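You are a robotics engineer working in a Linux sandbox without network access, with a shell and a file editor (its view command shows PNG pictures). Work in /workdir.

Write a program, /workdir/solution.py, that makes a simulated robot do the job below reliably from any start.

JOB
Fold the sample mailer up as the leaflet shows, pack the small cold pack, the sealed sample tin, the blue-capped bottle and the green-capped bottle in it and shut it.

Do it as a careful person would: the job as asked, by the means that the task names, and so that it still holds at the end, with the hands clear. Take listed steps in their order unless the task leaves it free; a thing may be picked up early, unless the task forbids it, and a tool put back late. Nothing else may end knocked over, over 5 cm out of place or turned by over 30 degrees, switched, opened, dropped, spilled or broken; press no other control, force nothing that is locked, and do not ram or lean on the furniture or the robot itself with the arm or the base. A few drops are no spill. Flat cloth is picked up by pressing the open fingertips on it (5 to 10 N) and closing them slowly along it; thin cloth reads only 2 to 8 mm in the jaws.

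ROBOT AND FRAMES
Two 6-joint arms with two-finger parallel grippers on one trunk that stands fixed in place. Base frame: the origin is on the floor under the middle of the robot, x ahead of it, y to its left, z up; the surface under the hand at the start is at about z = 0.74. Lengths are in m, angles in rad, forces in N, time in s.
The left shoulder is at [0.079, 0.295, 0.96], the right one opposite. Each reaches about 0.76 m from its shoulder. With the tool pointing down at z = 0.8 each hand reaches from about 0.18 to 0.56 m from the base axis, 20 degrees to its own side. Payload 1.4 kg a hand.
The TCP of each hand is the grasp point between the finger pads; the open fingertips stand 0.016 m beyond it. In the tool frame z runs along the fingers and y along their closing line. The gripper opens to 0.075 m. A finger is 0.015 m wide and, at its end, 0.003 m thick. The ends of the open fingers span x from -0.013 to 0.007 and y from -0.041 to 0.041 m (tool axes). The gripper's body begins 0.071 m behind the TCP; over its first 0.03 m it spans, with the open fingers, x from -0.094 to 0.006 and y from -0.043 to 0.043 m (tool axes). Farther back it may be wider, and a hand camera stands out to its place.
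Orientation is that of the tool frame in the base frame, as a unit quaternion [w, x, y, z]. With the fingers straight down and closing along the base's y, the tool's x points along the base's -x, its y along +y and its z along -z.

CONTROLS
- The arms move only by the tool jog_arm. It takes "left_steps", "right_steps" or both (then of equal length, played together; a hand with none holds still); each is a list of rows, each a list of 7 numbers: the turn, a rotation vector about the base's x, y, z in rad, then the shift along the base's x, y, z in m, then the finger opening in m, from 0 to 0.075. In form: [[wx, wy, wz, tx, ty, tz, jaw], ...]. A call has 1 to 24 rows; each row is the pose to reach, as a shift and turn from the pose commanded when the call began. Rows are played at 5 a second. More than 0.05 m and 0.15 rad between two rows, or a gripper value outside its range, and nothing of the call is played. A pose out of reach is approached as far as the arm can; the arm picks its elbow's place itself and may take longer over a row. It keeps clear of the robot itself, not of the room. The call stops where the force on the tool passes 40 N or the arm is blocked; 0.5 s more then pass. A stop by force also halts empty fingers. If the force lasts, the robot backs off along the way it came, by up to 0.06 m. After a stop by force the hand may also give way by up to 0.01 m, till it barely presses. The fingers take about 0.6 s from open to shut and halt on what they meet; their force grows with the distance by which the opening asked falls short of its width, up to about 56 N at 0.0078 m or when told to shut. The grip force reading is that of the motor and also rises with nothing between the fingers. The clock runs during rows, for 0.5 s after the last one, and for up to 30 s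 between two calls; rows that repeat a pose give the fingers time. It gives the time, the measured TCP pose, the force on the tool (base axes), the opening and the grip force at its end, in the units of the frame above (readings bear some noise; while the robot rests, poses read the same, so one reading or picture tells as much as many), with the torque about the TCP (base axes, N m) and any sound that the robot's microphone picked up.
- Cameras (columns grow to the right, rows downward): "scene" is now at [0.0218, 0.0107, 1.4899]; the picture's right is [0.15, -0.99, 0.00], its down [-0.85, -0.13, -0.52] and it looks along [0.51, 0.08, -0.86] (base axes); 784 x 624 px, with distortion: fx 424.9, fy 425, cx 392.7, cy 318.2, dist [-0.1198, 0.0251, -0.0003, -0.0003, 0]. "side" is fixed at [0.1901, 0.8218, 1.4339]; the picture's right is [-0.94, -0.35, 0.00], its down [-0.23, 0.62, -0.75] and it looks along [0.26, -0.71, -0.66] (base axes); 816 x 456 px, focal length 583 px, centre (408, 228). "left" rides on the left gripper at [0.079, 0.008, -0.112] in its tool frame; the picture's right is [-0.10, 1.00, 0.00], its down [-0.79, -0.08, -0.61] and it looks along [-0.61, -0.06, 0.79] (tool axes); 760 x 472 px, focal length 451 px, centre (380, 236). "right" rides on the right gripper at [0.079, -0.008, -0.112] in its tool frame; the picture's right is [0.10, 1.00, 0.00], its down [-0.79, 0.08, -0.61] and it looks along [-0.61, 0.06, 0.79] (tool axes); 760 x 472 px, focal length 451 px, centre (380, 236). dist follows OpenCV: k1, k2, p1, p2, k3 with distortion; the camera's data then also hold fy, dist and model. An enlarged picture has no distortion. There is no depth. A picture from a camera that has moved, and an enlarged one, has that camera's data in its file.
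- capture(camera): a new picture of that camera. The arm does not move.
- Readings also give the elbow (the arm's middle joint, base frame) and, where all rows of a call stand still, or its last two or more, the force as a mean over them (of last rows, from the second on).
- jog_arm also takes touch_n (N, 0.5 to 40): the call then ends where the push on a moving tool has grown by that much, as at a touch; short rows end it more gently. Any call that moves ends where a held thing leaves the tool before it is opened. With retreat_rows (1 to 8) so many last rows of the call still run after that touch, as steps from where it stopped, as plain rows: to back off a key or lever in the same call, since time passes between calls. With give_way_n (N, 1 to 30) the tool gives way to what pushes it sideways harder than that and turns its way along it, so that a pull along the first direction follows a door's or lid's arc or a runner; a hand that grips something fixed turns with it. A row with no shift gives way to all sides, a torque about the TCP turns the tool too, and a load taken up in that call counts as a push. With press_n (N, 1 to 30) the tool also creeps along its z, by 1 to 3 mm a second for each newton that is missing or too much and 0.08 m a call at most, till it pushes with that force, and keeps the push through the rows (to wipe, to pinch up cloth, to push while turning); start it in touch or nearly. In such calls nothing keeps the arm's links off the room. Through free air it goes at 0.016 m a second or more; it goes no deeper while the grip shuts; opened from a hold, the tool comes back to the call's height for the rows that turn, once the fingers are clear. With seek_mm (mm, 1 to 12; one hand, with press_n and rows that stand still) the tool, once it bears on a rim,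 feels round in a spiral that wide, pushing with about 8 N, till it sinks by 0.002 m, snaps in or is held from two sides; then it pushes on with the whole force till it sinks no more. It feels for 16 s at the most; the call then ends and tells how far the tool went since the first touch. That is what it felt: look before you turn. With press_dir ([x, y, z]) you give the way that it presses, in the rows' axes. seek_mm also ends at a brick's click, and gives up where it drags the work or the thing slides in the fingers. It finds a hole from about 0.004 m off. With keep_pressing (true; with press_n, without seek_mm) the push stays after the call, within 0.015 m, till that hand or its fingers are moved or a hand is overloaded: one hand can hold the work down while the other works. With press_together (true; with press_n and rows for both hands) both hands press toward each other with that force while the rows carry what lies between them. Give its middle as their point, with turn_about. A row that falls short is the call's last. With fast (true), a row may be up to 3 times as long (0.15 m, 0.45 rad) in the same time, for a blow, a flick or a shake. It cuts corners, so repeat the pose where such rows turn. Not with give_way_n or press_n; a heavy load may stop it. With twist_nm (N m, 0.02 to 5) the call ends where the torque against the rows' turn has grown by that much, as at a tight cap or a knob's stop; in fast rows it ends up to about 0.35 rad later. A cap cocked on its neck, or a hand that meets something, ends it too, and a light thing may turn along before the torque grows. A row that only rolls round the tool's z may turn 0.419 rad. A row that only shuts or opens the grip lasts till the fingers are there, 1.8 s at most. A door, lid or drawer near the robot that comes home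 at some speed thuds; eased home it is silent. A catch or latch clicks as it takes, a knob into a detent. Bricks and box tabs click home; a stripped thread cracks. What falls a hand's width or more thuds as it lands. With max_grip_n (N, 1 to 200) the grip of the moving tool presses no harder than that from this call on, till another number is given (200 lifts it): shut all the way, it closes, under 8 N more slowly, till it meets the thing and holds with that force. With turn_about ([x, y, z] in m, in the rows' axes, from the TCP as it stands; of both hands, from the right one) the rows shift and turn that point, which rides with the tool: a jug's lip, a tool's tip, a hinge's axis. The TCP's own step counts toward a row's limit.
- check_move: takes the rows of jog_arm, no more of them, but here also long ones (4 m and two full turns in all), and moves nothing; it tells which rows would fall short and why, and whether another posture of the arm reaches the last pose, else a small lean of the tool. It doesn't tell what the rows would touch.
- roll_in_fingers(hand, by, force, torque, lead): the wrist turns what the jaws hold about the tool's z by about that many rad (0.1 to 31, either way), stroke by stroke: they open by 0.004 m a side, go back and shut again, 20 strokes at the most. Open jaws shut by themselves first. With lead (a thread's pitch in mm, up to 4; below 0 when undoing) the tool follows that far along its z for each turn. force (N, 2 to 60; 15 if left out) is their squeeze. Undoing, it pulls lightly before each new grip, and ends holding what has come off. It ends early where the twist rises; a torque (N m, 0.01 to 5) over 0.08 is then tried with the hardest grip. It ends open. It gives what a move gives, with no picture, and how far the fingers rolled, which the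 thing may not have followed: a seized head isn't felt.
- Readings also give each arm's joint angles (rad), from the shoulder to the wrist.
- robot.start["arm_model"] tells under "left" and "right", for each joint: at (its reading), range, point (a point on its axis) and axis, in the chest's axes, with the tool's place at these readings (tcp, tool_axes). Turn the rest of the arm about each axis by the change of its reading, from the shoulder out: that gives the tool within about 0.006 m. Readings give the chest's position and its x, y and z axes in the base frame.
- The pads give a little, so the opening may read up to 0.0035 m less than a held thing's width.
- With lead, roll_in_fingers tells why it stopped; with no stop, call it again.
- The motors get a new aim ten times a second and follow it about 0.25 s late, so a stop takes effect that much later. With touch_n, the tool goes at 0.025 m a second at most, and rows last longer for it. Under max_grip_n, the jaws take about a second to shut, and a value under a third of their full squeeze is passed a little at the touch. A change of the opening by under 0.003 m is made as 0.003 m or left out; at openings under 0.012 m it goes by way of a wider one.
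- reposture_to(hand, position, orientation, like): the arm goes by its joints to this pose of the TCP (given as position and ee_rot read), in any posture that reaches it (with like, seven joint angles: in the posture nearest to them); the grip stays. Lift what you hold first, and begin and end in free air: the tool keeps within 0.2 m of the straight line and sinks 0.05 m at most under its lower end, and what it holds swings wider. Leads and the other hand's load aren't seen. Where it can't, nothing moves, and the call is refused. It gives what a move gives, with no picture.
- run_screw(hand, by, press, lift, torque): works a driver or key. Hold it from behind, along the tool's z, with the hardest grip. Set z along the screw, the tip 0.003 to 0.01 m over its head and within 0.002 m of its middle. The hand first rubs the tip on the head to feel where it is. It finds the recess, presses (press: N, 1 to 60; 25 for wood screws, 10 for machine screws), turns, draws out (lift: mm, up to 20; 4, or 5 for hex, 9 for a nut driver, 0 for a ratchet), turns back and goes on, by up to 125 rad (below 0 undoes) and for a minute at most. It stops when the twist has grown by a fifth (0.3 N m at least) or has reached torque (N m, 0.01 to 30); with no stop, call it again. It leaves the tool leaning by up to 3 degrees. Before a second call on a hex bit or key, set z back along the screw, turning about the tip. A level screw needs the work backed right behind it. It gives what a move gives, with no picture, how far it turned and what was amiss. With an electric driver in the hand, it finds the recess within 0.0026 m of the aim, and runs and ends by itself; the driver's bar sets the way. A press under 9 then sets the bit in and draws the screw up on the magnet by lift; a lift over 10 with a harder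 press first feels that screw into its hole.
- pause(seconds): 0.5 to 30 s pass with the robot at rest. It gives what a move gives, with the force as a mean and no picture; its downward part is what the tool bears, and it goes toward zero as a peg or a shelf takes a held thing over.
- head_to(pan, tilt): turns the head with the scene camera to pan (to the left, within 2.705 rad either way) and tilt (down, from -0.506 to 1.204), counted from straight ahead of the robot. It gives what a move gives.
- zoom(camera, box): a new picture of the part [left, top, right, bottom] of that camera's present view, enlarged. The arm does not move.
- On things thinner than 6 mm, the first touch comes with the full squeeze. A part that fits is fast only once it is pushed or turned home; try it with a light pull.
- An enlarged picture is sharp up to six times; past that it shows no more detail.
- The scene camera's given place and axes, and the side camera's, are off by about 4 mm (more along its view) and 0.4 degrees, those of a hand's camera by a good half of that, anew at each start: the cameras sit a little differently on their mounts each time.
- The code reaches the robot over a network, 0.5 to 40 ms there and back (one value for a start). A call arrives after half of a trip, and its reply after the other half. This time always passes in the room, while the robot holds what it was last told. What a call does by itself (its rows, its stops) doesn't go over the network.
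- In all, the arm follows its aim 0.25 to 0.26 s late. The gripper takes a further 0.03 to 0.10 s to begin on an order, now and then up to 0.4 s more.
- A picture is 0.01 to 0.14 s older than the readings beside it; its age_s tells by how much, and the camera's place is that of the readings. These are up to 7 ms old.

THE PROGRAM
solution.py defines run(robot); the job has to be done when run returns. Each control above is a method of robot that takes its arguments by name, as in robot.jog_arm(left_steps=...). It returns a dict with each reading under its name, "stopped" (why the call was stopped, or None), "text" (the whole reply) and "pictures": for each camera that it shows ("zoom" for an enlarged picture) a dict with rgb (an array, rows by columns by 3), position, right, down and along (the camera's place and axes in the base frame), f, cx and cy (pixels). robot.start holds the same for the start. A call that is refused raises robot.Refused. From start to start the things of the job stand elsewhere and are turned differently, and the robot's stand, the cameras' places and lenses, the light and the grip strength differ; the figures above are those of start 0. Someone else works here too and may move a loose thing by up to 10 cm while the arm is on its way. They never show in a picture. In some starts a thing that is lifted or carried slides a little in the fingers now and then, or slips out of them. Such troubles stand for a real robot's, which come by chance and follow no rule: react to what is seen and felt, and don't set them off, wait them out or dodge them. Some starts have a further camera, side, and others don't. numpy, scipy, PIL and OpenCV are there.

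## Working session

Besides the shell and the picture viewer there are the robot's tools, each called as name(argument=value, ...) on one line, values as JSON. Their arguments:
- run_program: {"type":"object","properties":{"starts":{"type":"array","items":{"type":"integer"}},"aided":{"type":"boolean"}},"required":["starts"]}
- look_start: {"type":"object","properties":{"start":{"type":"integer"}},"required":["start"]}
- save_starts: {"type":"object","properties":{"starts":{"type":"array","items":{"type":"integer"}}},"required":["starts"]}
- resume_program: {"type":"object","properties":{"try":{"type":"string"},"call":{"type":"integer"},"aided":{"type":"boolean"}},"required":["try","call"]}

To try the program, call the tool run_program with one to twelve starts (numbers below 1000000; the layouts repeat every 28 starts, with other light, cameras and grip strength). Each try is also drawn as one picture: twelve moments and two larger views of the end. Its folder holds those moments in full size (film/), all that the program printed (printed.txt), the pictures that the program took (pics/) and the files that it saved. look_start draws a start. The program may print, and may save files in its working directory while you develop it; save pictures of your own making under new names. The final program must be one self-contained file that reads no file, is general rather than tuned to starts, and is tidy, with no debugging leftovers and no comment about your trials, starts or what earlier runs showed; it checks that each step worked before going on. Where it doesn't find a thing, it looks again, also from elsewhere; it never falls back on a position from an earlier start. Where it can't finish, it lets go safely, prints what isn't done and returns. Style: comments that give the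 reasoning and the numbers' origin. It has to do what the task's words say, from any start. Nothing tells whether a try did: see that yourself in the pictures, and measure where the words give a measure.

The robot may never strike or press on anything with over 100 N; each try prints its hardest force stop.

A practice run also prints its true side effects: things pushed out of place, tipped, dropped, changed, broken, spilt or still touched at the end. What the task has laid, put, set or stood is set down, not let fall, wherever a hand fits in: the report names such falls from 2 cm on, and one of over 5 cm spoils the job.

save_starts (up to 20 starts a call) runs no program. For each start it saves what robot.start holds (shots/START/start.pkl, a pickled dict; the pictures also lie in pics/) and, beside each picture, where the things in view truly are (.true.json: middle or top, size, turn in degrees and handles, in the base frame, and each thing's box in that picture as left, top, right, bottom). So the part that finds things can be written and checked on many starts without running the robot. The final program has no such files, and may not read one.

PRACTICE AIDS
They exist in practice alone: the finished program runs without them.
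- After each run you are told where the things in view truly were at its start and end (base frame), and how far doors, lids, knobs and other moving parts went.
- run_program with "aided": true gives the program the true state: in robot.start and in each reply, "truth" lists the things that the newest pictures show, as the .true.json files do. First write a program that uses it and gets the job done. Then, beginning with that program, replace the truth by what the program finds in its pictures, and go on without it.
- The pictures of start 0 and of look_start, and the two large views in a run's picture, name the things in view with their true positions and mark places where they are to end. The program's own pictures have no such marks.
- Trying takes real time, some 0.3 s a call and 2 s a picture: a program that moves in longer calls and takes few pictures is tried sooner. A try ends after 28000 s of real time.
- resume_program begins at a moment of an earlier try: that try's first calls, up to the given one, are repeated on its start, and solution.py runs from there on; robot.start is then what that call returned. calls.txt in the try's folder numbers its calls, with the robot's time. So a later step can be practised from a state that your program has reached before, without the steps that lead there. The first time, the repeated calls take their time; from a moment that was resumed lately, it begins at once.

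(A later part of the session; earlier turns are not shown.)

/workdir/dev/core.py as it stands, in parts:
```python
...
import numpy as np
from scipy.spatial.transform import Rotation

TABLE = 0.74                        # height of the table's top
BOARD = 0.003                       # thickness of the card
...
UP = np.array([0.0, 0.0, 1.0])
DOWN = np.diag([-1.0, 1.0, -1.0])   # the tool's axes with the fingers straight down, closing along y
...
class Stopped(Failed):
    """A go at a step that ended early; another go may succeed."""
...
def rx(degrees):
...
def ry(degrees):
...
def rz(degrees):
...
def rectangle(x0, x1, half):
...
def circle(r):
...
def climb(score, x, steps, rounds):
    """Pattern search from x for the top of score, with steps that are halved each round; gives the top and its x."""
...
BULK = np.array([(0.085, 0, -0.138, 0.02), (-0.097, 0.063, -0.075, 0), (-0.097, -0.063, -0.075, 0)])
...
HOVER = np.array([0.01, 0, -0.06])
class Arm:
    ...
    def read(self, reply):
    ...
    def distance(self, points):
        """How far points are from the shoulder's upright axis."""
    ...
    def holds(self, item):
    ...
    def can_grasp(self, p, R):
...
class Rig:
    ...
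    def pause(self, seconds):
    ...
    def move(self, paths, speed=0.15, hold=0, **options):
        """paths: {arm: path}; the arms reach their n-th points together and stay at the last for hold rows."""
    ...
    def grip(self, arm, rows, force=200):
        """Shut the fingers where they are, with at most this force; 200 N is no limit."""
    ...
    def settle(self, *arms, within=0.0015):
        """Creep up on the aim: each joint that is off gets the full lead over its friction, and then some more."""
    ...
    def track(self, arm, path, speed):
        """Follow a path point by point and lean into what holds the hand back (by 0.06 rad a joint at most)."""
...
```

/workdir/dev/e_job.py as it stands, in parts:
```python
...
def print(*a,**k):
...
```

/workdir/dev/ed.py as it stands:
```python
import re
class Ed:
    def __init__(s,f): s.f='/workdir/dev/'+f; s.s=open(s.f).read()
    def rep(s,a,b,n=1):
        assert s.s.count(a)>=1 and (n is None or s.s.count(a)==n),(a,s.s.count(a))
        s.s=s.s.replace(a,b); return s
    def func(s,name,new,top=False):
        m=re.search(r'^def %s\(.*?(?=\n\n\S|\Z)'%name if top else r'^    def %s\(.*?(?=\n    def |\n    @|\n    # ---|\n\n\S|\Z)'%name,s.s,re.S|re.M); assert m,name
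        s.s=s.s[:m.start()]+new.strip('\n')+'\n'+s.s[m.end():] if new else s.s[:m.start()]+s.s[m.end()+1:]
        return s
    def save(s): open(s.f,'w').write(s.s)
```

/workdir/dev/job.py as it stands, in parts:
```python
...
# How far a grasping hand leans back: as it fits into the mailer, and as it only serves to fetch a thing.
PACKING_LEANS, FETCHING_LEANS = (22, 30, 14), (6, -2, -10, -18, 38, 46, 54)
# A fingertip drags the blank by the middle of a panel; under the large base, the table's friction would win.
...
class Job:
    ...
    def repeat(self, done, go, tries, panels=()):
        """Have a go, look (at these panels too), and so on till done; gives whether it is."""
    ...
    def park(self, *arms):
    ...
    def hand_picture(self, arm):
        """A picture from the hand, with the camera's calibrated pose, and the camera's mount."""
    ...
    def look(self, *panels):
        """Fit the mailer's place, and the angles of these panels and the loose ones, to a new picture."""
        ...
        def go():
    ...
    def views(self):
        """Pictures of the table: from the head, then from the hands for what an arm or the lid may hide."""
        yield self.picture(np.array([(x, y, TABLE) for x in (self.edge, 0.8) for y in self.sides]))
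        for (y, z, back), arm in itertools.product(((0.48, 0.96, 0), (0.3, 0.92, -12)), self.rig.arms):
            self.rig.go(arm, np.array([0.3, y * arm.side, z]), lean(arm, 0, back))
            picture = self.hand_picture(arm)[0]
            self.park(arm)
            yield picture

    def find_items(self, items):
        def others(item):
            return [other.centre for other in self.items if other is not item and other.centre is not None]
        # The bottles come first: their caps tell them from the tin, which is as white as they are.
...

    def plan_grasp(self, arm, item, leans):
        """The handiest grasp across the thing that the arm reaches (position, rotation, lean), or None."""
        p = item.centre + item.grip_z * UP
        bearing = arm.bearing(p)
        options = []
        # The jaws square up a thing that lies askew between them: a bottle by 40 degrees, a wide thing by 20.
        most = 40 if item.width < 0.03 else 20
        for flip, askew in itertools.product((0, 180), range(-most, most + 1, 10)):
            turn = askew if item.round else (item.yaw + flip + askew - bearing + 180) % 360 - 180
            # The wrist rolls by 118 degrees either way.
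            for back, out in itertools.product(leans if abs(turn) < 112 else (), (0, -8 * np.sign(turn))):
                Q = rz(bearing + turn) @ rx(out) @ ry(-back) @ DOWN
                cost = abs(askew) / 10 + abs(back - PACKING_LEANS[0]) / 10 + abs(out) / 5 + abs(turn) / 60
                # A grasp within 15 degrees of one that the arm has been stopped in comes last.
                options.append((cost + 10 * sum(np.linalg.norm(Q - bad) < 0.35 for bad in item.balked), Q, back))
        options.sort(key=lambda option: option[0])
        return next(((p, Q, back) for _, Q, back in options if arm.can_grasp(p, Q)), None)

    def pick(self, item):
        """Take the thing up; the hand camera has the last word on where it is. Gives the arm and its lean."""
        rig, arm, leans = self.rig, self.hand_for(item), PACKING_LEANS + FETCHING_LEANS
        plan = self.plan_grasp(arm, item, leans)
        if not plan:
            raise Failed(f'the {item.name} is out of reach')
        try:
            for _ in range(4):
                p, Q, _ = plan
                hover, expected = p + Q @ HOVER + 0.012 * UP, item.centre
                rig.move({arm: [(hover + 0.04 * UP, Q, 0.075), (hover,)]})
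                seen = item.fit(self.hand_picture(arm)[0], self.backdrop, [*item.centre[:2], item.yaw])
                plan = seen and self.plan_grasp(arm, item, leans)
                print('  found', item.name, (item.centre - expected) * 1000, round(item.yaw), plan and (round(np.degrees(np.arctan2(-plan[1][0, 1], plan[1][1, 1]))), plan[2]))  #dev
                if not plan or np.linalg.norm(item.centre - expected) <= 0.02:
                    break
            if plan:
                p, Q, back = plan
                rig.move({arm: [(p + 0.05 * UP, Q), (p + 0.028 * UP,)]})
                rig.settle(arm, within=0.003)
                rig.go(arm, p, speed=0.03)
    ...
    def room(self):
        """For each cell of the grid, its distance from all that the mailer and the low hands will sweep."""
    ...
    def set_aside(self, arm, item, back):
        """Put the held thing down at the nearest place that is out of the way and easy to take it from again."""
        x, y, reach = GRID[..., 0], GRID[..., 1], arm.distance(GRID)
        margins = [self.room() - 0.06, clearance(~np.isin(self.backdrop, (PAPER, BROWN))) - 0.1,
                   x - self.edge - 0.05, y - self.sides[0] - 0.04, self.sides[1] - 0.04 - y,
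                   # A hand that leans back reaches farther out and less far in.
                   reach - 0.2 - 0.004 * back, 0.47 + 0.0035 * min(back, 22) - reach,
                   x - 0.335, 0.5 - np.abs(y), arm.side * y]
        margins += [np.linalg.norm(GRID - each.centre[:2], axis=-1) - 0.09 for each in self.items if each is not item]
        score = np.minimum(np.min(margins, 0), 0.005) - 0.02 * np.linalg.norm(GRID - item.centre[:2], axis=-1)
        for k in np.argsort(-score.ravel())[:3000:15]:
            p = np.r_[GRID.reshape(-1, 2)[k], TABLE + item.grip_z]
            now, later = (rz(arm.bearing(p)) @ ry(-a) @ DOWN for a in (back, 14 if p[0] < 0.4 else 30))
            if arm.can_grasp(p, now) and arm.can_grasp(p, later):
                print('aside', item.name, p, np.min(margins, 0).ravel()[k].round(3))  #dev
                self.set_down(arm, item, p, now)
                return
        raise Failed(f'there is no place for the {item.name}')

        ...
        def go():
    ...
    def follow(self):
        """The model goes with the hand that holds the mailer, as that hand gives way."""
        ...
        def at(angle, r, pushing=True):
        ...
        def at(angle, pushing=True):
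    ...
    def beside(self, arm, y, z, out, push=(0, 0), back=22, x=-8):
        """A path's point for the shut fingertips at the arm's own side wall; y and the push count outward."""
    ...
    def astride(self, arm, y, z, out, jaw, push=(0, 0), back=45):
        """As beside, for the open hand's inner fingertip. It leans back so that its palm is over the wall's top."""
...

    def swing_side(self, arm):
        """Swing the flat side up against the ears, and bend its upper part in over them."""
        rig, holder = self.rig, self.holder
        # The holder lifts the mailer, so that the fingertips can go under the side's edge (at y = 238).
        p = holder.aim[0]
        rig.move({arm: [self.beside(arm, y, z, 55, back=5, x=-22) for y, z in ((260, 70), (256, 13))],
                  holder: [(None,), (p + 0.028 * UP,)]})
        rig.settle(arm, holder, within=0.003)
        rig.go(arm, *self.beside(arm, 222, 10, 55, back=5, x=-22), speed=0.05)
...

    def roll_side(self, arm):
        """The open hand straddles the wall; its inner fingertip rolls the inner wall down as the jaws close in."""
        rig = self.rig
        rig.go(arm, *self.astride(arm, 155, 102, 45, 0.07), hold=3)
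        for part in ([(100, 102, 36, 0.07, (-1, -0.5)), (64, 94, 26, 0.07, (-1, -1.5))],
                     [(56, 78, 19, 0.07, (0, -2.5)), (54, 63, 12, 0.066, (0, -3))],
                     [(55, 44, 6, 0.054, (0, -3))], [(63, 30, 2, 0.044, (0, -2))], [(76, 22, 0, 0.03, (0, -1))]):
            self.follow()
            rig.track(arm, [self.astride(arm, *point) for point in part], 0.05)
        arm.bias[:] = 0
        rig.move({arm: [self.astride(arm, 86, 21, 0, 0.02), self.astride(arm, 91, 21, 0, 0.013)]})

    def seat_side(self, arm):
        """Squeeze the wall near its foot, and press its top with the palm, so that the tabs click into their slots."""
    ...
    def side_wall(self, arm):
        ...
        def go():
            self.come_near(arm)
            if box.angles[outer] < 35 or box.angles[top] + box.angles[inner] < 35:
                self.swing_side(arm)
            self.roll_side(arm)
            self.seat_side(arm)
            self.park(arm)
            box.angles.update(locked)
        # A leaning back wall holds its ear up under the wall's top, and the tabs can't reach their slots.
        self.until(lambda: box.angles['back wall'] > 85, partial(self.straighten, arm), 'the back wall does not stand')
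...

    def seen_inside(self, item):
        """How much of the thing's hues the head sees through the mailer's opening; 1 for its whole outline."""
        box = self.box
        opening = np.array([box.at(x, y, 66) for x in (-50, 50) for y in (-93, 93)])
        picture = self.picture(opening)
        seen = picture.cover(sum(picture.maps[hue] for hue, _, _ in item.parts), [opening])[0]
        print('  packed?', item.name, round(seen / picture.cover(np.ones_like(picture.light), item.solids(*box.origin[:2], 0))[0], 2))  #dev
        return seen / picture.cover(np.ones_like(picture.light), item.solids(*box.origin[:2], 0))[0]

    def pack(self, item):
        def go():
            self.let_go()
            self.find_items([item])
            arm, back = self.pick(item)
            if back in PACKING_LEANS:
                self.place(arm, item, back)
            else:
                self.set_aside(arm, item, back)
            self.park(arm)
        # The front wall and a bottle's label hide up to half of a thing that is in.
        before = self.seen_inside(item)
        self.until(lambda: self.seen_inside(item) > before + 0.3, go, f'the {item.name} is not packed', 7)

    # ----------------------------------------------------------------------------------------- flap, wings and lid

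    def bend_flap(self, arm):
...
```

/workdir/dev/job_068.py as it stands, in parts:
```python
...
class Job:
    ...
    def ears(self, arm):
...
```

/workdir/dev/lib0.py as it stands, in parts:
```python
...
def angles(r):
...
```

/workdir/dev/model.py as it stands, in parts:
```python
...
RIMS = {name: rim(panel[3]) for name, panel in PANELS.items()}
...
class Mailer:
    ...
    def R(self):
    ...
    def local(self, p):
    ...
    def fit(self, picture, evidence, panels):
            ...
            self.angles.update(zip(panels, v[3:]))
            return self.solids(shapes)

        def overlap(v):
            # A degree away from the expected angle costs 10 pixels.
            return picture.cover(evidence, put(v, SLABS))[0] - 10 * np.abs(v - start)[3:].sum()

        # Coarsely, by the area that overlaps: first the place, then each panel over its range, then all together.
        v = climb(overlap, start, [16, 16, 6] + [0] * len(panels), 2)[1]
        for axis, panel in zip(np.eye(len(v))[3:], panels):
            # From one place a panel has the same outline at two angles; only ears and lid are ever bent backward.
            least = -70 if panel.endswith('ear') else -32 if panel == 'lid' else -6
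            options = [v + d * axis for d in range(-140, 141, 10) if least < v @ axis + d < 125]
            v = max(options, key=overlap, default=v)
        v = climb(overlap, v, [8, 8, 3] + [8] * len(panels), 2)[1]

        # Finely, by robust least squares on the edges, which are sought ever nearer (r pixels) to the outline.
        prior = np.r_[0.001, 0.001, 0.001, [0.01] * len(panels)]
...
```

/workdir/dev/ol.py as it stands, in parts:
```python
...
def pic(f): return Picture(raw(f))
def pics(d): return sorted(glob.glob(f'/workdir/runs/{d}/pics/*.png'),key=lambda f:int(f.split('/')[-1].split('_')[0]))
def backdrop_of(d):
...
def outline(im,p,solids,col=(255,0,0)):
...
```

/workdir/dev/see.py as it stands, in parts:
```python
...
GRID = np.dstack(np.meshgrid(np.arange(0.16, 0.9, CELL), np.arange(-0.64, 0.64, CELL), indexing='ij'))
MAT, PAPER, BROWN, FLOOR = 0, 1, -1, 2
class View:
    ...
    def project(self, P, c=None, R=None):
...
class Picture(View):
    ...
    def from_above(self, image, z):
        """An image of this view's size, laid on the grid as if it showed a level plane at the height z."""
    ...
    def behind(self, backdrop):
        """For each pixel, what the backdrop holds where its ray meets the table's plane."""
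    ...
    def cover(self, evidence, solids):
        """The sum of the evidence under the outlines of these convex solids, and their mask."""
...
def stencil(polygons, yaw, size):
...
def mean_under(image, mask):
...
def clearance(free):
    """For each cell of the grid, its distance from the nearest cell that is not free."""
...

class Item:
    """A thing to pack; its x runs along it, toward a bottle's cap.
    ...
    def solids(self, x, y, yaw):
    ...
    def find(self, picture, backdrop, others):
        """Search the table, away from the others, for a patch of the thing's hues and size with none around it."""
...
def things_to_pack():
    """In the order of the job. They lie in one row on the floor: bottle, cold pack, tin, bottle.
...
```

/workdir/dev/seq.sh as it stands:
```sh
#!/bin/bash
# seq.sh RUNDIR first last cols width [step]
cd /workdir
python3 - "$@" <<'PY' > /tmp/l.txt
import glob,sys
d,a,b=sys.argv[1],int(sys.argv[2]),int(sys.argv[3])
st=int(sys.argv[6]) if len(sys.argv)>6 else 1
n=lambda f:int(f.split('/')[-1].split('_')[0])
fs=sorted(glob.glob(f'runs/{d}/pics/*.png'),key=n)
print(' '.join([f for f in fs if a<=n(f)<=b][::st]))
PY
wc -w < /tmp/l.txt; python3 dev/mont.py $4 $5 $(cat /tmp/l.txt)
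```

View /tmp/m.png

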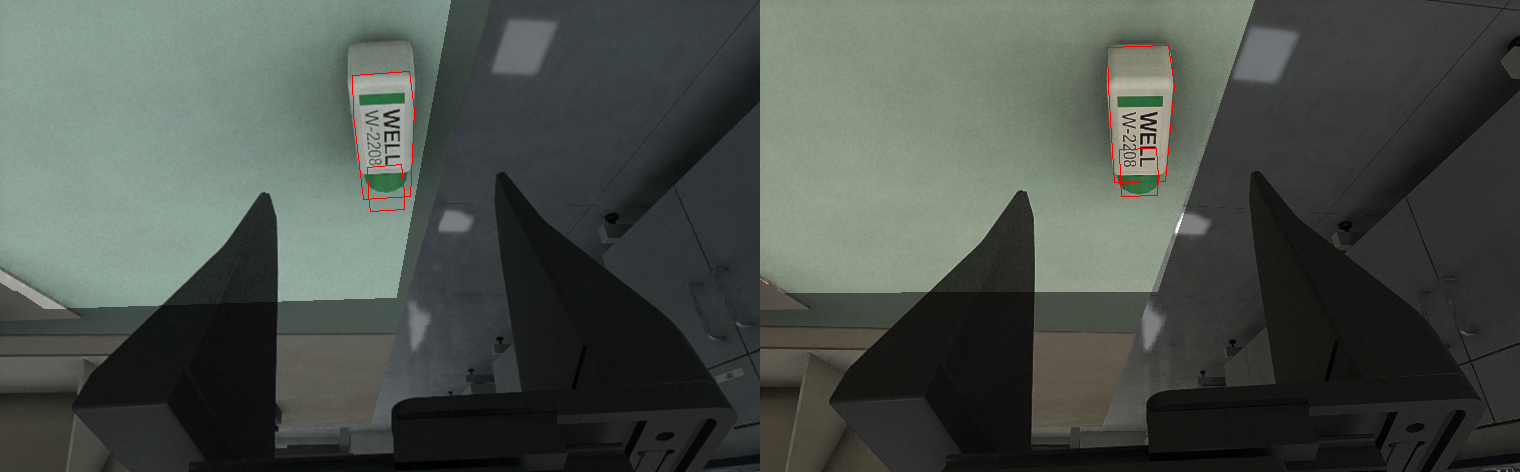

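```bash
cd /workdir
cp dev/job.py dev/old/job_081.py; cp dev/see.py dev/old/see_081.py; cp dev/model.py dev/old/model_081.py; cp dev/core.py dev/old/core_081.py
cat > /tmp/t.py <<'EOF'
exec(open('/workdir/dev/ol.py').read())
d='081_start305'
B,e,s=backdrop_of(d); print(e,s)
p=pic(f'/workdir/runs/{d}/pics/151_zoom.png'); its=things_to_pack()
for it in its[::-1]:
    ok=it.find(p,B,[np.zeros(3)]+[o.centre for o in its if o.centre is not None]); print(ok,it.centre,it.yaw)
im=p.rgb.copy(); im[p.behind(B)!=MAT]//=2
for it in its: outline(im,p,it.solids(*it.centre[:2],it.yaw))
u,v=p.project(np.array([.322,-.364,.764])).astype(int)
crop=lambda a:cv2.resize(np.ascontiguousarray(a[v-35:v+35,u-35:u+35]),(315,315),interpolation=cv2.INTER_CUBIC)
g=lambda m:np.dstack([(m*255).clip(0,255).astype(np.uint8)]*3)
T=np.vstack([np.hstack([crop(p.rgb),crop(g(p.maps['white']))]),np.hstack([crop(g(p.maps['mat'])),crop(g((p.light+1)/1.5))])])
Image.fromarray(np.hstack([im[:630],T[:im.shape[0]]])).save('/tmp/m.png')
EOF
python3 /tmp/t.py
```

```text
0.23250000000000007 (np.float64(-0.45500000000000396), np.float64(0.5449999999999747))
  score green-capped bottle 0.65
  fill green-capped bottle 0.57
True [0.58475  0.332375 0.74    ] 186.0
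  score blue-capped bottle 0.68
  fill blue-capped bottle 0.7
True [0.3375   0.427625 0.74    ] 24.0
  score sample tin 0.65
  fill sample tin 0.95
True [0.176 0.537 0.74 ] 0.0
  score cold pack 0.9
  fill cold pack 0.86
True [ 0.581875 -0.333625  0.74    ] -3.0
```

View /tmp/m.png

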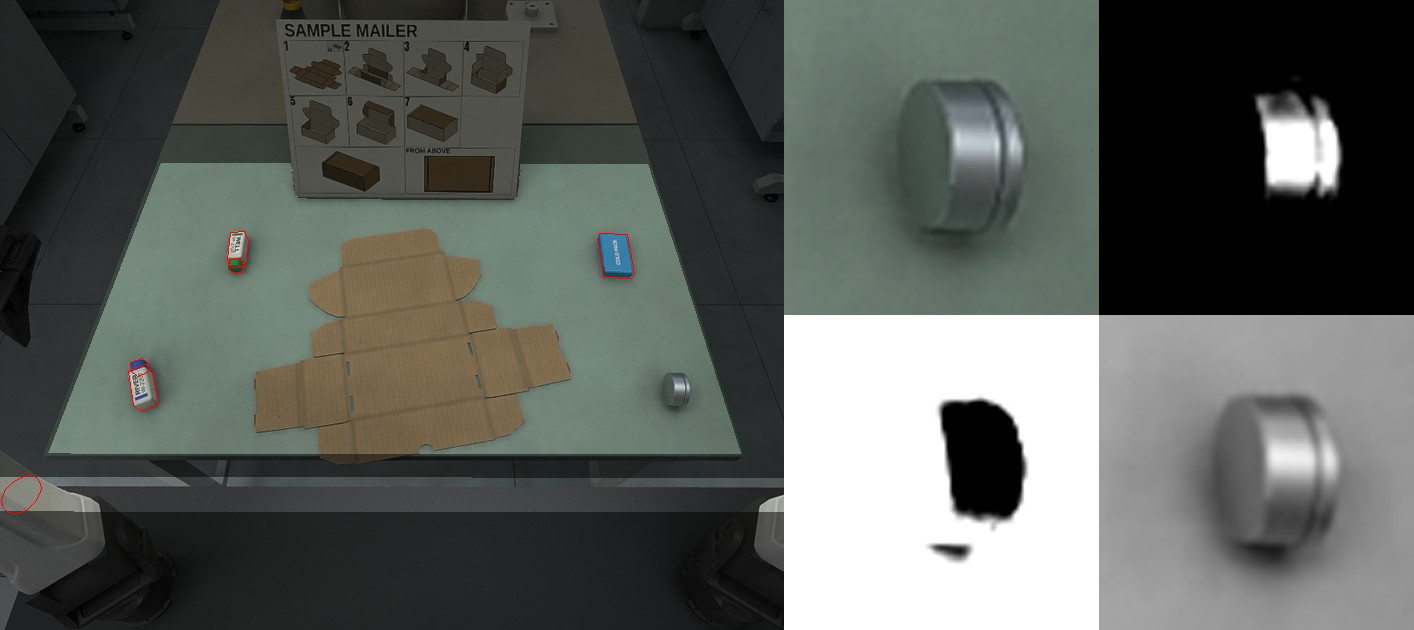

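```bash
cd /workdir/dev; cat > /tmp/e1.py <<'EOF'
import sys; sys.path.insert(0,'/workdir/dev')
from ed import Ed
s=Ed('see.py')
a=s.s.index('class Item:')
s.s=s.s[:a]+'''class Shape:
    """How a thing looks in one posture, and where it was last seen; its x runs along it, toward a bottle's cap.

    size: length, width, height; parts: (hue, outline, heights of its bottom and top); all in mm.
    """

    def __init__(self, size, parts):
        self.parts = parts
        length, self.width, self.height = np.array(size) / 1000
        self.round = length == self.width
        self.centre, self.yaw, self.score = None, 0, 0

    def solids(self, x, y, yaw, faces=slice(2)):
        return [np.array([(*p, z) for p in outline for z in heights[faces]]) @ rz(yaw).T / 1000 + [x, y, TABLE]
                for _, outline, heights in self.parts]

    def find(self, picture, backdrop, others):
        """Search the table, away from the others, for a patch of the thing's hues and size with none around it."""
        on_mat = picture.behind(backdrop) == MAT
        tops = [picture.from_above(picture.maps[hue] * on_mat, TABLE + 0.8 * self.height) for hue, _, _ in self.parts]
        own = np.clip(sum(tops), 0, 1)
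        # Nearer than x = 0.22 or off the mat, white is the robot's own arm.
        allowed = np.all([GRID[..., 0] > 0.22, backdrop != FLOOR]
                         + [np.linalg.norm(GRID - other[:2], axis=-1) > 0.025 for other in others], 0)
        best = 0, None
        for yaw in range(0, 1 if self.round else 180 * len(self.parts), 15):
            masks = [stencil([outline], yaw, 61) for _, outline, _ in self.parts]
            ring = cv2.dilate(sum(masks), np.ones((17, 17))) - cv2.dilate(sum(masks), np.ones((11, 11)))
            shares = [mean_under(top, mask) for top, mask in zip(tops, masks)]
            score = (np.prod(shares, 0).clip(0) ** (1 / len(shares)) - 2 * mean_under(own, ring)) * allowed
            if score.max() > best[0]:
                best = score.max(), [*GRID.reshape(-1, 2)[score.argmax()], yaw]
        print('  score', getattr(self, 'name', 'on edge'), round(float(best[0]), 2))  #dev
        # A bottle's label takes up part of its white, so less is asked of it.
        return best[0] > (0.4 if len(self.parts) > 1 else 0.6) and self.fit(picture, on_mat, [best[1]])

    def fit(self, picture, within, poses):
        """Move the outline from the best of these poses on to its hues within a mask; gives whether it is there.

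        Mat or card count against it only under its top: its sides are shaded, and take on the mat's colour.
        """
        own = np.clip(sum(picture.maps[hue] for hue, _, _ in self.parts), 0, 1) * within
        other = (picture.maps['mat'] + picture.maps['card']) * within

        def score(v):
            return picture.cover(own, self.solids(*v))[0] - picture.cover(other, self.solids(*v, slice(1, 2)))[0]
        self.score, pose = climb(score, max(poses, key=score), [0.003, 0.003, 0 if self.round else 6], 4)
        area = picture.cover(own, self.solids(*pose))[1].sum()
        print('  fill', getattr(self, 'name', 'on edge'), round(self.score / max(area, 1), 2))  #dev
        if self.score <= 0.2 * area:
            return False
        self.centre, self.yaw = np.array([*pose[:2], TABLE]), pose[2]
        return True


class Item(Shape):
    """A thing to pack, lying flat; on_edge is its shape if it can also come to stand on its edge.

    berth: the y in the mailer at which it is lowered, the y at which it is set down, and how much higher the
    fingers stay there to clear its neighbour (in mm).
    """

    def __init__(self, name, size, parts, berth, on_edge=None):
        super().__init__(size, parts)
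        self.name, self.berth, self.on_edge = name, berth, on_edge
        self.grip_z = 0.45 * self.height    # the fingertips go just below the middle
        self.source = None                  # the pose at which it was last taken
        self.balked = []                    # the grasps in which the arm has been stopped
        self.packed_at = None               # where it lies in the mailer

    def find(self, picture, backdrop, others):
        if super().find(picture, backdrop, others):
            return True
        seen = self.on_edge and self.on_edge.find(picture, backdrop, others)
        if seen:
            self.centre, self.yaw = self.on_edge.centre, self.on_edge.yaw
        return seen

    def stands(self, picture, within):
        """Whether, after a fit to the same picture from near by, it fits clearly better on its edge."""
        poses = [(*self.centre[:2] + shift, yaw) for yaw in range(0, 180, 20)
                 for shift in itertools.product((-0.012, 0, 0.012), repeat=2)]
        return self.on_edge and self.on_edge.fit(picture, within, poses) and self.on_edge.score > 1.15 * self.score


def things_to_pack():
    """In the order of the job. They lie in one row on the floor: bottle, cold pack, tin, bottle.

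    The row is 162 mm long, which leaves the lid's wings 13 mm at each side wall. A thing is lowered with a finger's
    room beside it and then moved up to its neighbour; the finger between tin and cold pack shifts the pack by 5 mm.
    """
    def bottle(hue):
        return [('white', rectangle(-37, 22, 12.5), (1, 25)), (hue, rectangle(22, 37, 9.5), (3.5, 22.5))]
    # The tin's metal mirrors the mat, except where it faces up: on its edge, that is a band 38 mm long.
    return [Item('cold pack', (85, 50, 18), [('cyan', rectangle(-42, 42, 24.5), (1, 17))], (-24, -24, 0),
                 Shape((85, 18, 50), [('cyan', rectangle(-42, 42, 8.5), (1, 49))])),
            Item('sample tin', (50, 50, 22), [('white', circle(24), (20, 22))], (35, 29, 0),
                 Shape((50, 22, 50), [('white', rectangle(-19, 19, 11), (8, 45))])),
            Item('blue-capped bottle', (74, 26, 26), bottle('blue'), (-73, -68, 6)),
            Item('green-capped bottle', (74, 26, 26), bottle('green'), (73, 68, 10))]
'''
s.save()

m=Ed('model.py')
m.rep('''        v = climb(overlap, start, [16, 16, 6] + [0] * len(panels), 2)[1]
''','''        v = climb(overlap, start, [16, 16, 6] + [0] * len(panels), 2)[1]
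        for k in (k for k, panel in enumerate(panels, 3) if panel.endswith('outer wall')):
            # A side's three panels move together: flat, bent in, sprung back from a roll, or rolled in.
            folds = itertools.product(range(0, 91, 15), ((0, 0), (55, 10), (50, 55), (87, 93)))
            v = max([v] + [np.r_[v[:k], outer, fold, v[k + 3:]] for outer, fold in folds], key=overlap)
            start[k:k + 3] = v[k:k + 3]
''')
m.save()

j=Ed('job.py')
j.rep('PACKING_LEANS, FETCHING_LEANS = (22, 30, 14), (6, -2, -10, -18, 38, 46, 54)','PACKING_LEANS, FETCHING_LEANS = (28, 22, 14), (6, -2, -10, -18, 38, 46, 54)')
j.func('plan_grasp','''
    def plan_grasp(self, arm, item, leans):
        """The handiest grasp across the thing that the arm reaches (position, rotation, lean), or None."""
        p = item.centre + item.grip_z * UP
        bearing = arm.bearing(p)
        card = cKDTree(np.concatenate(self.box.solids(RIMS))[::4])
        options = []
        # The jaws square up a thing that lies askew between them: a bottle by 40 degrees, a wide thing by 20.
        most = 40 if item.width < 0.03 else 20
        for flip, askew in itertools.product((0, 180), range(-most, most + 1, 10)):
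            turn = askew if item.round else (item.yaw + flip + askew - bearing + 180) % 360 - 180
            # The wrist rolls by 118 degrees either way.
            for back, out in itertools.product(leans if abs(turn) < 112 else (), (0, -8 * np.sign(turn))):
                Q = rz(bearing + turn) @ rx(out) @ ry(-back) @ DOWN
                cost = abs(askew) / 10 + abs(back - PACKING_LEANS[0]) / 10 + abs(out) / 5 + abs(turn) / 60
                # Last come a grasp within 15 degrees of one that the arm has been stopped in, and one that brings
                # the hand's bulk within 4 cm of the standing lid.
                bulk = p + np.r_[BULK[:, :3], BULK[:, :3] + HOVER] @ Q.T
                faults = sum(np.linalg.norm(Q - bad) < 0.35 for bad in item.balked) + (card.query(bulk)[0].min() < 0.04)
                options.append((cost + 10 * faults, Q, back))
        options.sort(key=lambda option: option[0])
        return next(((p, Q, back) for _, Q, back in options if arm.can_grasp(p, Q)), None)

    def tip_over(self, arm, shape):
        """Nudge a thing that stands on its edge, 8 mm below its top, toward the side with more room."""
        across, top = rz(shape.yaw)[:, 1], shape.centre + (shape.height - 0.008) * UP
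        across *= np.sign(across @ (self.home - shape.centre))
        Q = rz(arm.bearing(top)) @ ry(-np.interp(arm.distance(top), [0.3, 0.55], [5, 30])) @ DOWN
        self.rig.move({arm: [(top + 0.05 * UP, Q, 0), (top + 0.05 * UP - 0.04 * across,), (top - 0.04 * across,)]})
        self.rig.move({arm: [(top + 0.025 * across,), (top + 0.025 * across + 0.03 * UP,)]}, speed=0.03)
''')
j.rep('''                seen = item.fit(self.hand_picture(arm)[0], self.backdrop, [*item.centre[:2], item.yaw])
''','''                picture = self.hand_picture(arm)[0]
                on_mat = picture.behind(self.backdrop) == MAT
                seen = item.fit(picture, on_mat, [(*item.centre[:2], item.yaw)])
                if item.stands(picture, on_mat):
                    self.tip_over(arm, item.on_edge)
                    raise Stopped(f'the {item.name} stood on its edge')
''')
j.rep('''        margins = [self.room() - 0.06, clearance(~np.isin(self.backdrop, (PAPER, BROWN))) - 0.1,
                   x - self.edge - 0.05, y - self.sides[0] - 0.04, self.sides[1] - 0.04 - y,
''','''        margins = [self.room() - 0.06, clearance(~np.isin(self.backdrop, (PAPER, BROWN))) - 0.1,
                   # Where room is short, the table's edges are the last margins to give way.
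                   3 * np.min([x - self.edge - 0.05, y - self.sides[0] - 0.04, self.sides[1] - 0.04 - y], 0),
''')

# ---- side walls
j.func('swing_side','''
    def swing_side(self, arm, reach):
        """Swing the side up against the ears; it reaches this far from its crease (135 mm while it is flat)."""
        rig, holder, edge = self.rig, self.holder, 103.3 + reach
        # The holder lifts the mailer, so that the fingertips can go under the side's edge.
        p = holder.aim[0]
        rig.move({arm: [self.beside(arm, edge + y, z, 55, back=5, x=-22) for y, z in ((22, 70), (18, 13))],
                  holder: [(None,), (p + 0.028 * UP,)]})
        rig.settle(arm, holder, within=0.003)
        rig.go(arm, *self.beside(arm, edge - 16, 10, 55, back=5, x=-22), speed=0.05)
        rig.move({holder: [(p,), (None, None, None, -12 * UP)]}, speed=0.04)
        self.follow()
        path = []
        for angle in np.linspace(10, 90, 8):
            # About the outer wall's crease, with the fingertips near the edge; the crease takes 0.12 N m.
            a, r = np.radians(angle), reach - np.interp(angle, [10, 90], [14, 23])
            y, z = 103.3 + r * np.cos(a) + 4 * np.sin(a), 1.5 + r * np.sin(a) - 3 * np.cos(a)
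            path.append(self.beside(arm, y, z, np.interp(angle, [50, 90], [55, 45]),
                                    120 / r * np.array([-np.sin(a), np.cos(a)]),
                                    min(22, angle / 2), np.interp(angle, [10, 90], [-22, -8])))
        rig.move({arm: path}, speed=0.08)
        self.follow()

    def bend_top(self, arm):
        """Bend the upper part of the side that has been swung up in over the ears."""
        rig, path = self.rig, []
        for angle in range(0, 106, 15):
            # About the outer wall's top. That crease has to break before the inner wall's, or it never bends.
            cos, sin = np.cos(np.radians(angle)), np.sin(np.radians(angle))
            y, z = 103.3 - 38 * sin + 4 * cos, 66.4 + 38 * cos + 4 * sin
            path.append(self.beside(arm, y, z, np.interp(angle, [0, 90], [45, 30]), (-3.5 * cos, -3.5 * sin)))
        rig.track(arm, path, 0.06)
        rig.pause(10)
        arm.bias[:] = 0
        way_out = (85, 95, 36), (125, 100, 45), (180, 82, 45)
        rig.move({arm: [self.beside(arm, *point) for point in way_out]}, speed=0.1)
''')
j.func('roll_side','''
    def roll_side(self, arm, rolled):
        """The open hand straddles the wall; its inner fingertip rolls the inner wall down as the jaws close in."""
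        rig = self.rig
        if rolled:
            # A side that has sprung back from a roll is too low for the inner fingertip: the outer one raises it.
            entry, raising = (140, 94, 58), [(96, 96, 58, 0.07, (-1, 0.5)), (72, 98, 50, 0.07, (-2, 0)),
                                             (54, 90, 34, 0.07, (-2, -1))]
        else:
            entry, raising = (155, 102, 45), [(100, 102, 36, 0.07, (-1, -0.5)), (64, 94, 26, 0.07, (-1, -1.5))]
        rig.go(arm, *self.astride(arm, *entry, 0.07), hold=3)
        for part in (raising, [(56, 78, 19, 0.07, (0, -2.5)), (54, 63, 12, 0.066, (0, -3))],
                     [(55, 44, 6, 0.054, (0, -3))], [(63, 30, 2, 0.044, (0, -2))], [(76, 22, 0, 0.03, (0, -1))]):
            self.follow()
            rig.track(arm, [self.astride(arm, *point) for point in part], 0.05)
        arm.bias[:] = 0
        rig.move({arm: [self.astride(arm, 86, 21, 0, 0.02), self.astride(arm, 91, 21, 0, 0.013)]})
''')
j.rep('''            if box.angles[outer] < 35 or box.angles[top] + box.angles[inner] < 35:
                self.swing_side(arm)
            self.roll_side(arm)
            self.seat_side(arm)
            self.park(arm)
            box.angles.update(locked)
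''','''            fold = box.angles[top] + box.angles[inner]
            rolled = fold > 85
            if rolled and box.angles[outer] < 40:
                # Held upright for a while, the outer wall comes to stay at about 50 degrees.
                self.swing_side(arm, 65)
                self.rig.pause(10)
                self.rig.go(arm, *self.beside(arm, 185, 40, 55), speed=0.05)
            elif fold < 35 or box.angles[outer] < 35:
                self.swing_side(arm, 135)
                self.bend_top(arm)
            box.angles.update(locked)
            self.roll_side(arm, rolled)
            self.seat_side(arm)
            self.park(arm)
''')

# ---- packing
j.func('place','''
    def in_mailer(self, x, y, z, back, askew=0):
        """The pose of a hand that reaches into the mailer and leans back by so many degrees.

        Near a side wall it also leans inward, a degree for each mm, as its fingers thicken toward their roots.
        """
        return self.box.at(x, y, z), self.box.R @ rx(y - np.clip(y, -62, 62)) @ rz(askew) @ ry(-back) @ DOWN

    def come_over(self, arm, x, y, Q, back):
        """From the arm's own side, over the side wall (66 mm high), to 85 mm above this point of the floor."""
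        rig, box, s, y = self.rig, self.box, arm.side, np.clip(y, -63, 63)
        rig.go(arm, box.at(-10, 240 * s, 55), box.R @ ry(-back) @ DOWN)
        rig.move({arm: [(box.at(-10, 190 * s, 112),), (box.at(x, y, 110), Q), (box.at(x, y, 85),)]})
        rig.settle(arm)

    def stow(self, arm, item, z, back):
        """Move the held thing, just above the floor, up to its neighbour, set it down and leave."""
        rig, box, y = self.rig, self.box, item.berth[1]
        # It goes a little toward the back, which leaves the flap room behind the front wall.
        rig.go(arm, *self.in_mailer(8, y, z + 4, back), speed=0.03)
        rig.settle(arm)
        rig.go(arm, box.at(8, y, z), speed=0.015, hold=1)
        print('  placed', box.local(arm.pose()[0]), arm.width, back)  #dev
        arm.load, item.centre = None, box.at(8, y, 0)
        rig.go(arm, jaw=item.width + 0.005, hold=3)
        rig.go(arm, box.at(0, np.clip(y, -60, 60), 100), speed=0.08)
        rig.go(arm, box.at(-20, 200 * arm.side, 130))

    def place(self, arm, item, taken):
        """Lower the held thing into the mailer; taken: how far the hand leaned back when it took the thing."""
        rig, box = self.rig, self.box
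        entry, _, rise = item.berth
        # Leaning back by under 22 degrees, the hand would push the lid. A thing that is tilted for that hangs lower.
        back = max(taken, 22)
        z = rise + 1000 * (item.grip_z + BOARD) + 0.5 * (back - taken)
        self.come_over(arm, 2, entry, self.in_mailer(0, entry, 0, back)[1], back)
        for way in (entry, entry + 4 * np.sign(entry)):
            rig.go(arm, box.at(4, way, 44), speed=0.06)
            rig.settle(arm)
            rig.go(arm, box.at(4, way, z), speed=0.03, hold=1)
            print('  lowered', box.local(arm.pose()[0]), box.local(arm.aim[0]), arm.width)  #dev
            # The arm trails by up to 4 mm; on its neighbour's edge, the thing stays 12 mm too high.
            high = box.local(arm.pose()[0])[2] - z
            if high < 6:
                break
        if high > 9:
            raise Stopped(f'the {item.name} is caught on something')
        self.stow(arm, item, z, back)

    def shift(self, item):
        """Take a thing that lies amiss in the mailer again where it is, and move it to its berth."""
        rig, box, back = self.rig, self.box, 24
        x, y, yaw = item.packed_at
        arm = rig.left if y > 0 else rig.right
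        # Any nearer to the front wall, the leaning fingers would rest on its top.
        p, Q = self.in_mailer(max(x, -14), y, 1000 * (item.grip_z + BOARD) + item.berth[2] / 2, back,
                              0 if item.round else np.clip((yaw + 90) % 180 - 90, -20, 20))
        arm.jaw = item.width + 0.012
        self.come_over(arm, max(x, -14), y, Q, back)
        rig.go(arm, p + 0.022 * UP, speed=0.06)
        rig.settle(arm)
        rig.go(arm, p, speed=0.03, hold=1)
        rig.grip(arm, 8, force=20)
        print('  regrasp', box.local(arm.pose()[0]), box.local(p), arm.width)  #dev
        # A finger that has come to rest on a neighbour holds the thing that much higher up.
        z = max(box.local(p)[2], box.local(arm.pose()[0])[2])
        if arm.holds(item):
            rig.go(arm, box.at(max(x, -14), y, z + 4), speed=0.03)
        self.stow(arm, item, z, back)
        self.park(arm)

    def opening(self):
        """A picture of the mailer's opening, and the mask of that opening."""
        corners = np.array([self.box.at(x, y, 66) for x in (-50, 50) for y in (-93, 93)])
        picture = self.picture(corners)
        return picture, picture.cover(picture.light, [corners])[1]
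''')
j.func('seen_inside','''
    def seen_inside(self, item):
        """How much of the thing's hues the head sees in the mailer; 1 for its whole outline."""
        picture, inside = self.opening()
        seen = sum(picture.maps[hue][inside > 0].sum() for hue, _, _ in item.parts)
        print('  packed?', item.name, round(seen / picture.cover(picture.light, item.solids(*self.box.origin[:2], 0))[1].sum(), 2))  #dev
        return seen / picture.cover(picture.light, item.solids(*self.box.origin[:2], 0))[1].sum()

    def at_berth(self, item):
        """Find the thing among those packed before it; gives whether it leaves the next one and the lid room."""
        box, (picture, inside) = self.box, self.opening()

        def pose(x, y, yaw):
            return *box.at(x, y, 0)[:2], box.yaw + yaw
        for other in self.items:
            if other is not item and other.packed_at:
                inside *= 1 - picture.cover(picture.light, other.solids(*pose(*other.packed_at)))[1]
        item.fit(picture, inside, [pose(*v) for v in itertools.product((-15, 8), range(-80, 81, 8), (0, 180))])
        item.packed_at = *box.local(item.centre)[:2], item.yaw - box.yaw
        x, y, _ = np.array([box.local(p) for p in np.concatenate(item.solids(*item.centre[:2], item.yaw))]).T
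        print('  lies', item.name, np.round(item.packed_at, 1), round(x.min()), round(np.abs(y).max()))  #dev
        # The flap (3 mm) slides down the front wall at x = -52.5, and the wings' inner faces are at y = 88.5.
        return x.min() > -45 and np.abs(y).max() < 88 and abs(item.packed_at[1] - item.berth[1]) < 9
''')
j.rep('''            if back in PACKING_LEANS:
                self.place(arm, item, back)
''','''            if back in PACKING_LEANS:
                self.look()
                self.place(arm, item, back)
''')
j.rep('''f'the {item.name} is not packed', 7)
''','''f'the {item.name} is not packed', 7)
        # A thing may have slid in the fingers. If it stays amiss, the lid will show whether that matters.
        self.repeat(partial(self.at_berth, item), partial(self.shift, item), 3)
''')
j.save()
c=Ed('core.py')
c.rep('from scipy.spatial.transform import Rotation','from scipy.spatial import cKDTree\nfrom scipy.spatial.transform import Rotation')
c.save()
EOF
python3 /tmp/e1.py && cd /workdir && cat > /tmp/t.py <<'EOF'
import io,contextlib,sys
exec(open('/workdir/dev/ol.py').read())
from multiprocessing import Pool
OLD={}
exec(compile(''.join(open(f).read() for f in ['/workdir/dev/old/core_081.py','/workdir/dev/old/see_081.py']),'o','exec'),OLD)
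def one(d):
    out=[]
    with contextlib.redirect_stdout(io.StringIO()):
        B,e,s=backdrop_of(d)
        fs=[f for f in pics(d) if not f.endswith(('zoom.png','scene.png','side.png'))][16:]
        for f in fs:
            p=pic(f); aim=p.c+p.R[:,2]*0; on=p.behind(B)==MAT
            ray=p.R@np.array([0,(130-236)/451,1]); aim=p.c+ray*(0.755-p.c[2])/ray[2]
            got=[]
            its=things_to_pack()
            for k in (3,2,0,1):
                it=its[k]
                if Shape.find(it,p,B,[np.zeros(3)]+[g.centre for g in got]): got.append(it)
            got=[g for g in got if np.linalg.norm(g.centre[:2]-aim[:2])<0.04]
            if not got: out.append((f,None)); continue
            it=got[0]; k=its.index(it); o=OLD['things_to_pack']()[k]; o.fit(p,B,[*it.centre[:2],it.yaw])
            fill=it.score/p.cover(p.light,it.solids(*it.centre[:2],it.yaw))[1].sum()
            st=it.stands(p,on); ratio=it.on_edge.score/it.score if it.on_edge else 0
            d_=(it.centre-o.centre)*1000 if o.centre is not None else np.full(3,99.)
            out.append((f,k,fill,np.linalg.norm(d_),ratio,bool(st),it.centre,it.yaw))
    return out
ds=[x.split('/')[-1] for x in sorted(glob.glob('/workdir/runs/08[01]_start*'))]
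with Pool(6) as P: R=sum(P.map(one,ds),[])
import pickle; pickle.dump(R,open('/tmp/R.pkl','wb'))
print('none',[r[0][14:] for r in R if r[1] is None])
for k in range(4):
    A=np.array([r[2:5] for r in R if r[1]==k]); print(k,len(A),'fill',np.percentile(A[:,0],[0,10,50]).round(2),'moved',np.percentile(A[:,1],[50,90,100]).round(1),'ratio',np.percentile(A[:,2],[50,100]).round(2))
print([(r[0][14:],round(r[3],1)) for r in R if r[1] is not None and r[3]>3])
EOF
nproc; time python3 /tmp/t.py
```

```text
2
none ['080_start14/pics/092_left.png', '080_start15/pics/606_left.png', '081_start303/pics/067_left.png']
0 39 fill [0.68 0.72 0.83] moved [2.7 7.3 9. ] ratio [0.69 1.16]
1 38 fill [0.64 0.78 0.9 ] moved [0.4 1.5 1.9] ratio [0.97 1.17]
2 39 fill [0.69 0.73 0.84] moved [1.1 4.5 6.6] ratio [0. 0.]
3 43 fill [0.53 0.63 0.79] moved [ 1.9  4.1 18.8] ratio [0. 0.]
[('080_start14/pics/089_left.png', np.float64(18.8)), ('080_start14/pics/512_right.png', np.float64(7.3)), ('080_start16/pics/590_left.png', np.float64(7.9)), ('080_start17/pics/089_right.png', np.float64(5.2)), ('080_start17/pics/481_right.png', np.float64(9.0)), ('080_start17/pics/539_left.png', np.float64(6.6)), ('080_start17/pics/574_left.png', np.float64(3.4)), ('080_start18/pics/088_left.png', np.float64(5.7)), ('080_start18/pics/473_right.png', np.float64(7.5)), ('080_start19/pics/089_right.png', np.float64(6.2)), ('080_start19/pics/474_right.png', np.float64(6.0)), ('080_start19/pics/493_right.png', np.float64(6.2)), ('080_start19/pics/606_left.png', np.float64(3.9)), ('080_start20/pics/458_right.png', np.float64(7.0)), ('080_start20/pics/480_right.png', np.float64(6.4)), ('080_start20/pics/540_left.png', np.float64(3.9)), ('080_start21/pics/088_left.png', np.float64(3.2)), ('080_start21/pics/537_left.png', np.float64(4.5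)), ('080_start22/pics/109_left.png', np.float64(4.2)), ('080_start22/pics/483_right.png', np.float64(3.5)), ('080_start22/pics/540_left.png', np.float64(4.1)), ('080_start22/pics/570_left.png', np.float64(3.5)), ('081_start25/pics/607_left.png', np.float64(3.0)), ('081_start26/pics/490_right.png', np.float64(8.3)), ('081_start26/pics/575_left.png', np.float64(3.1)), ('081_start27/pics/564_left.png', np.float64(4.6)), ('081_start300/pics/455_right.png', np.float64(7.4)), ('081_start300/pics/477_right.png', np.float64(6.4)), ('081_start301/pics/549_left.png', np.float64(16.9)), ('081_start302/pics/107_left.png', np.float64(3.5)), ('081_start302/pics/517_left.png', np.float64(4.5)), ('081_start302/pics/553_left.png', np.float64(4.5)), ('081_start303/pics/091_right.png', np.float64(4.0)), ('081_start303/pics/596_right.png', np.float64(4.9)), ('081_start304/pics/066_right.png', np.float64(3.5)), ('081_start304/pics/084_left.png', np.float64(3.1)), ('081_start304/pics/496_right.png', np.float64(3.4)), ('081_start306/pics/490_right.png', np.float64(6.0)), ('081_start307/pics/066_left.png', np.float64(3.4))]
real	2m32.091s
user	4m56.858s
sys	0m2.635s
```

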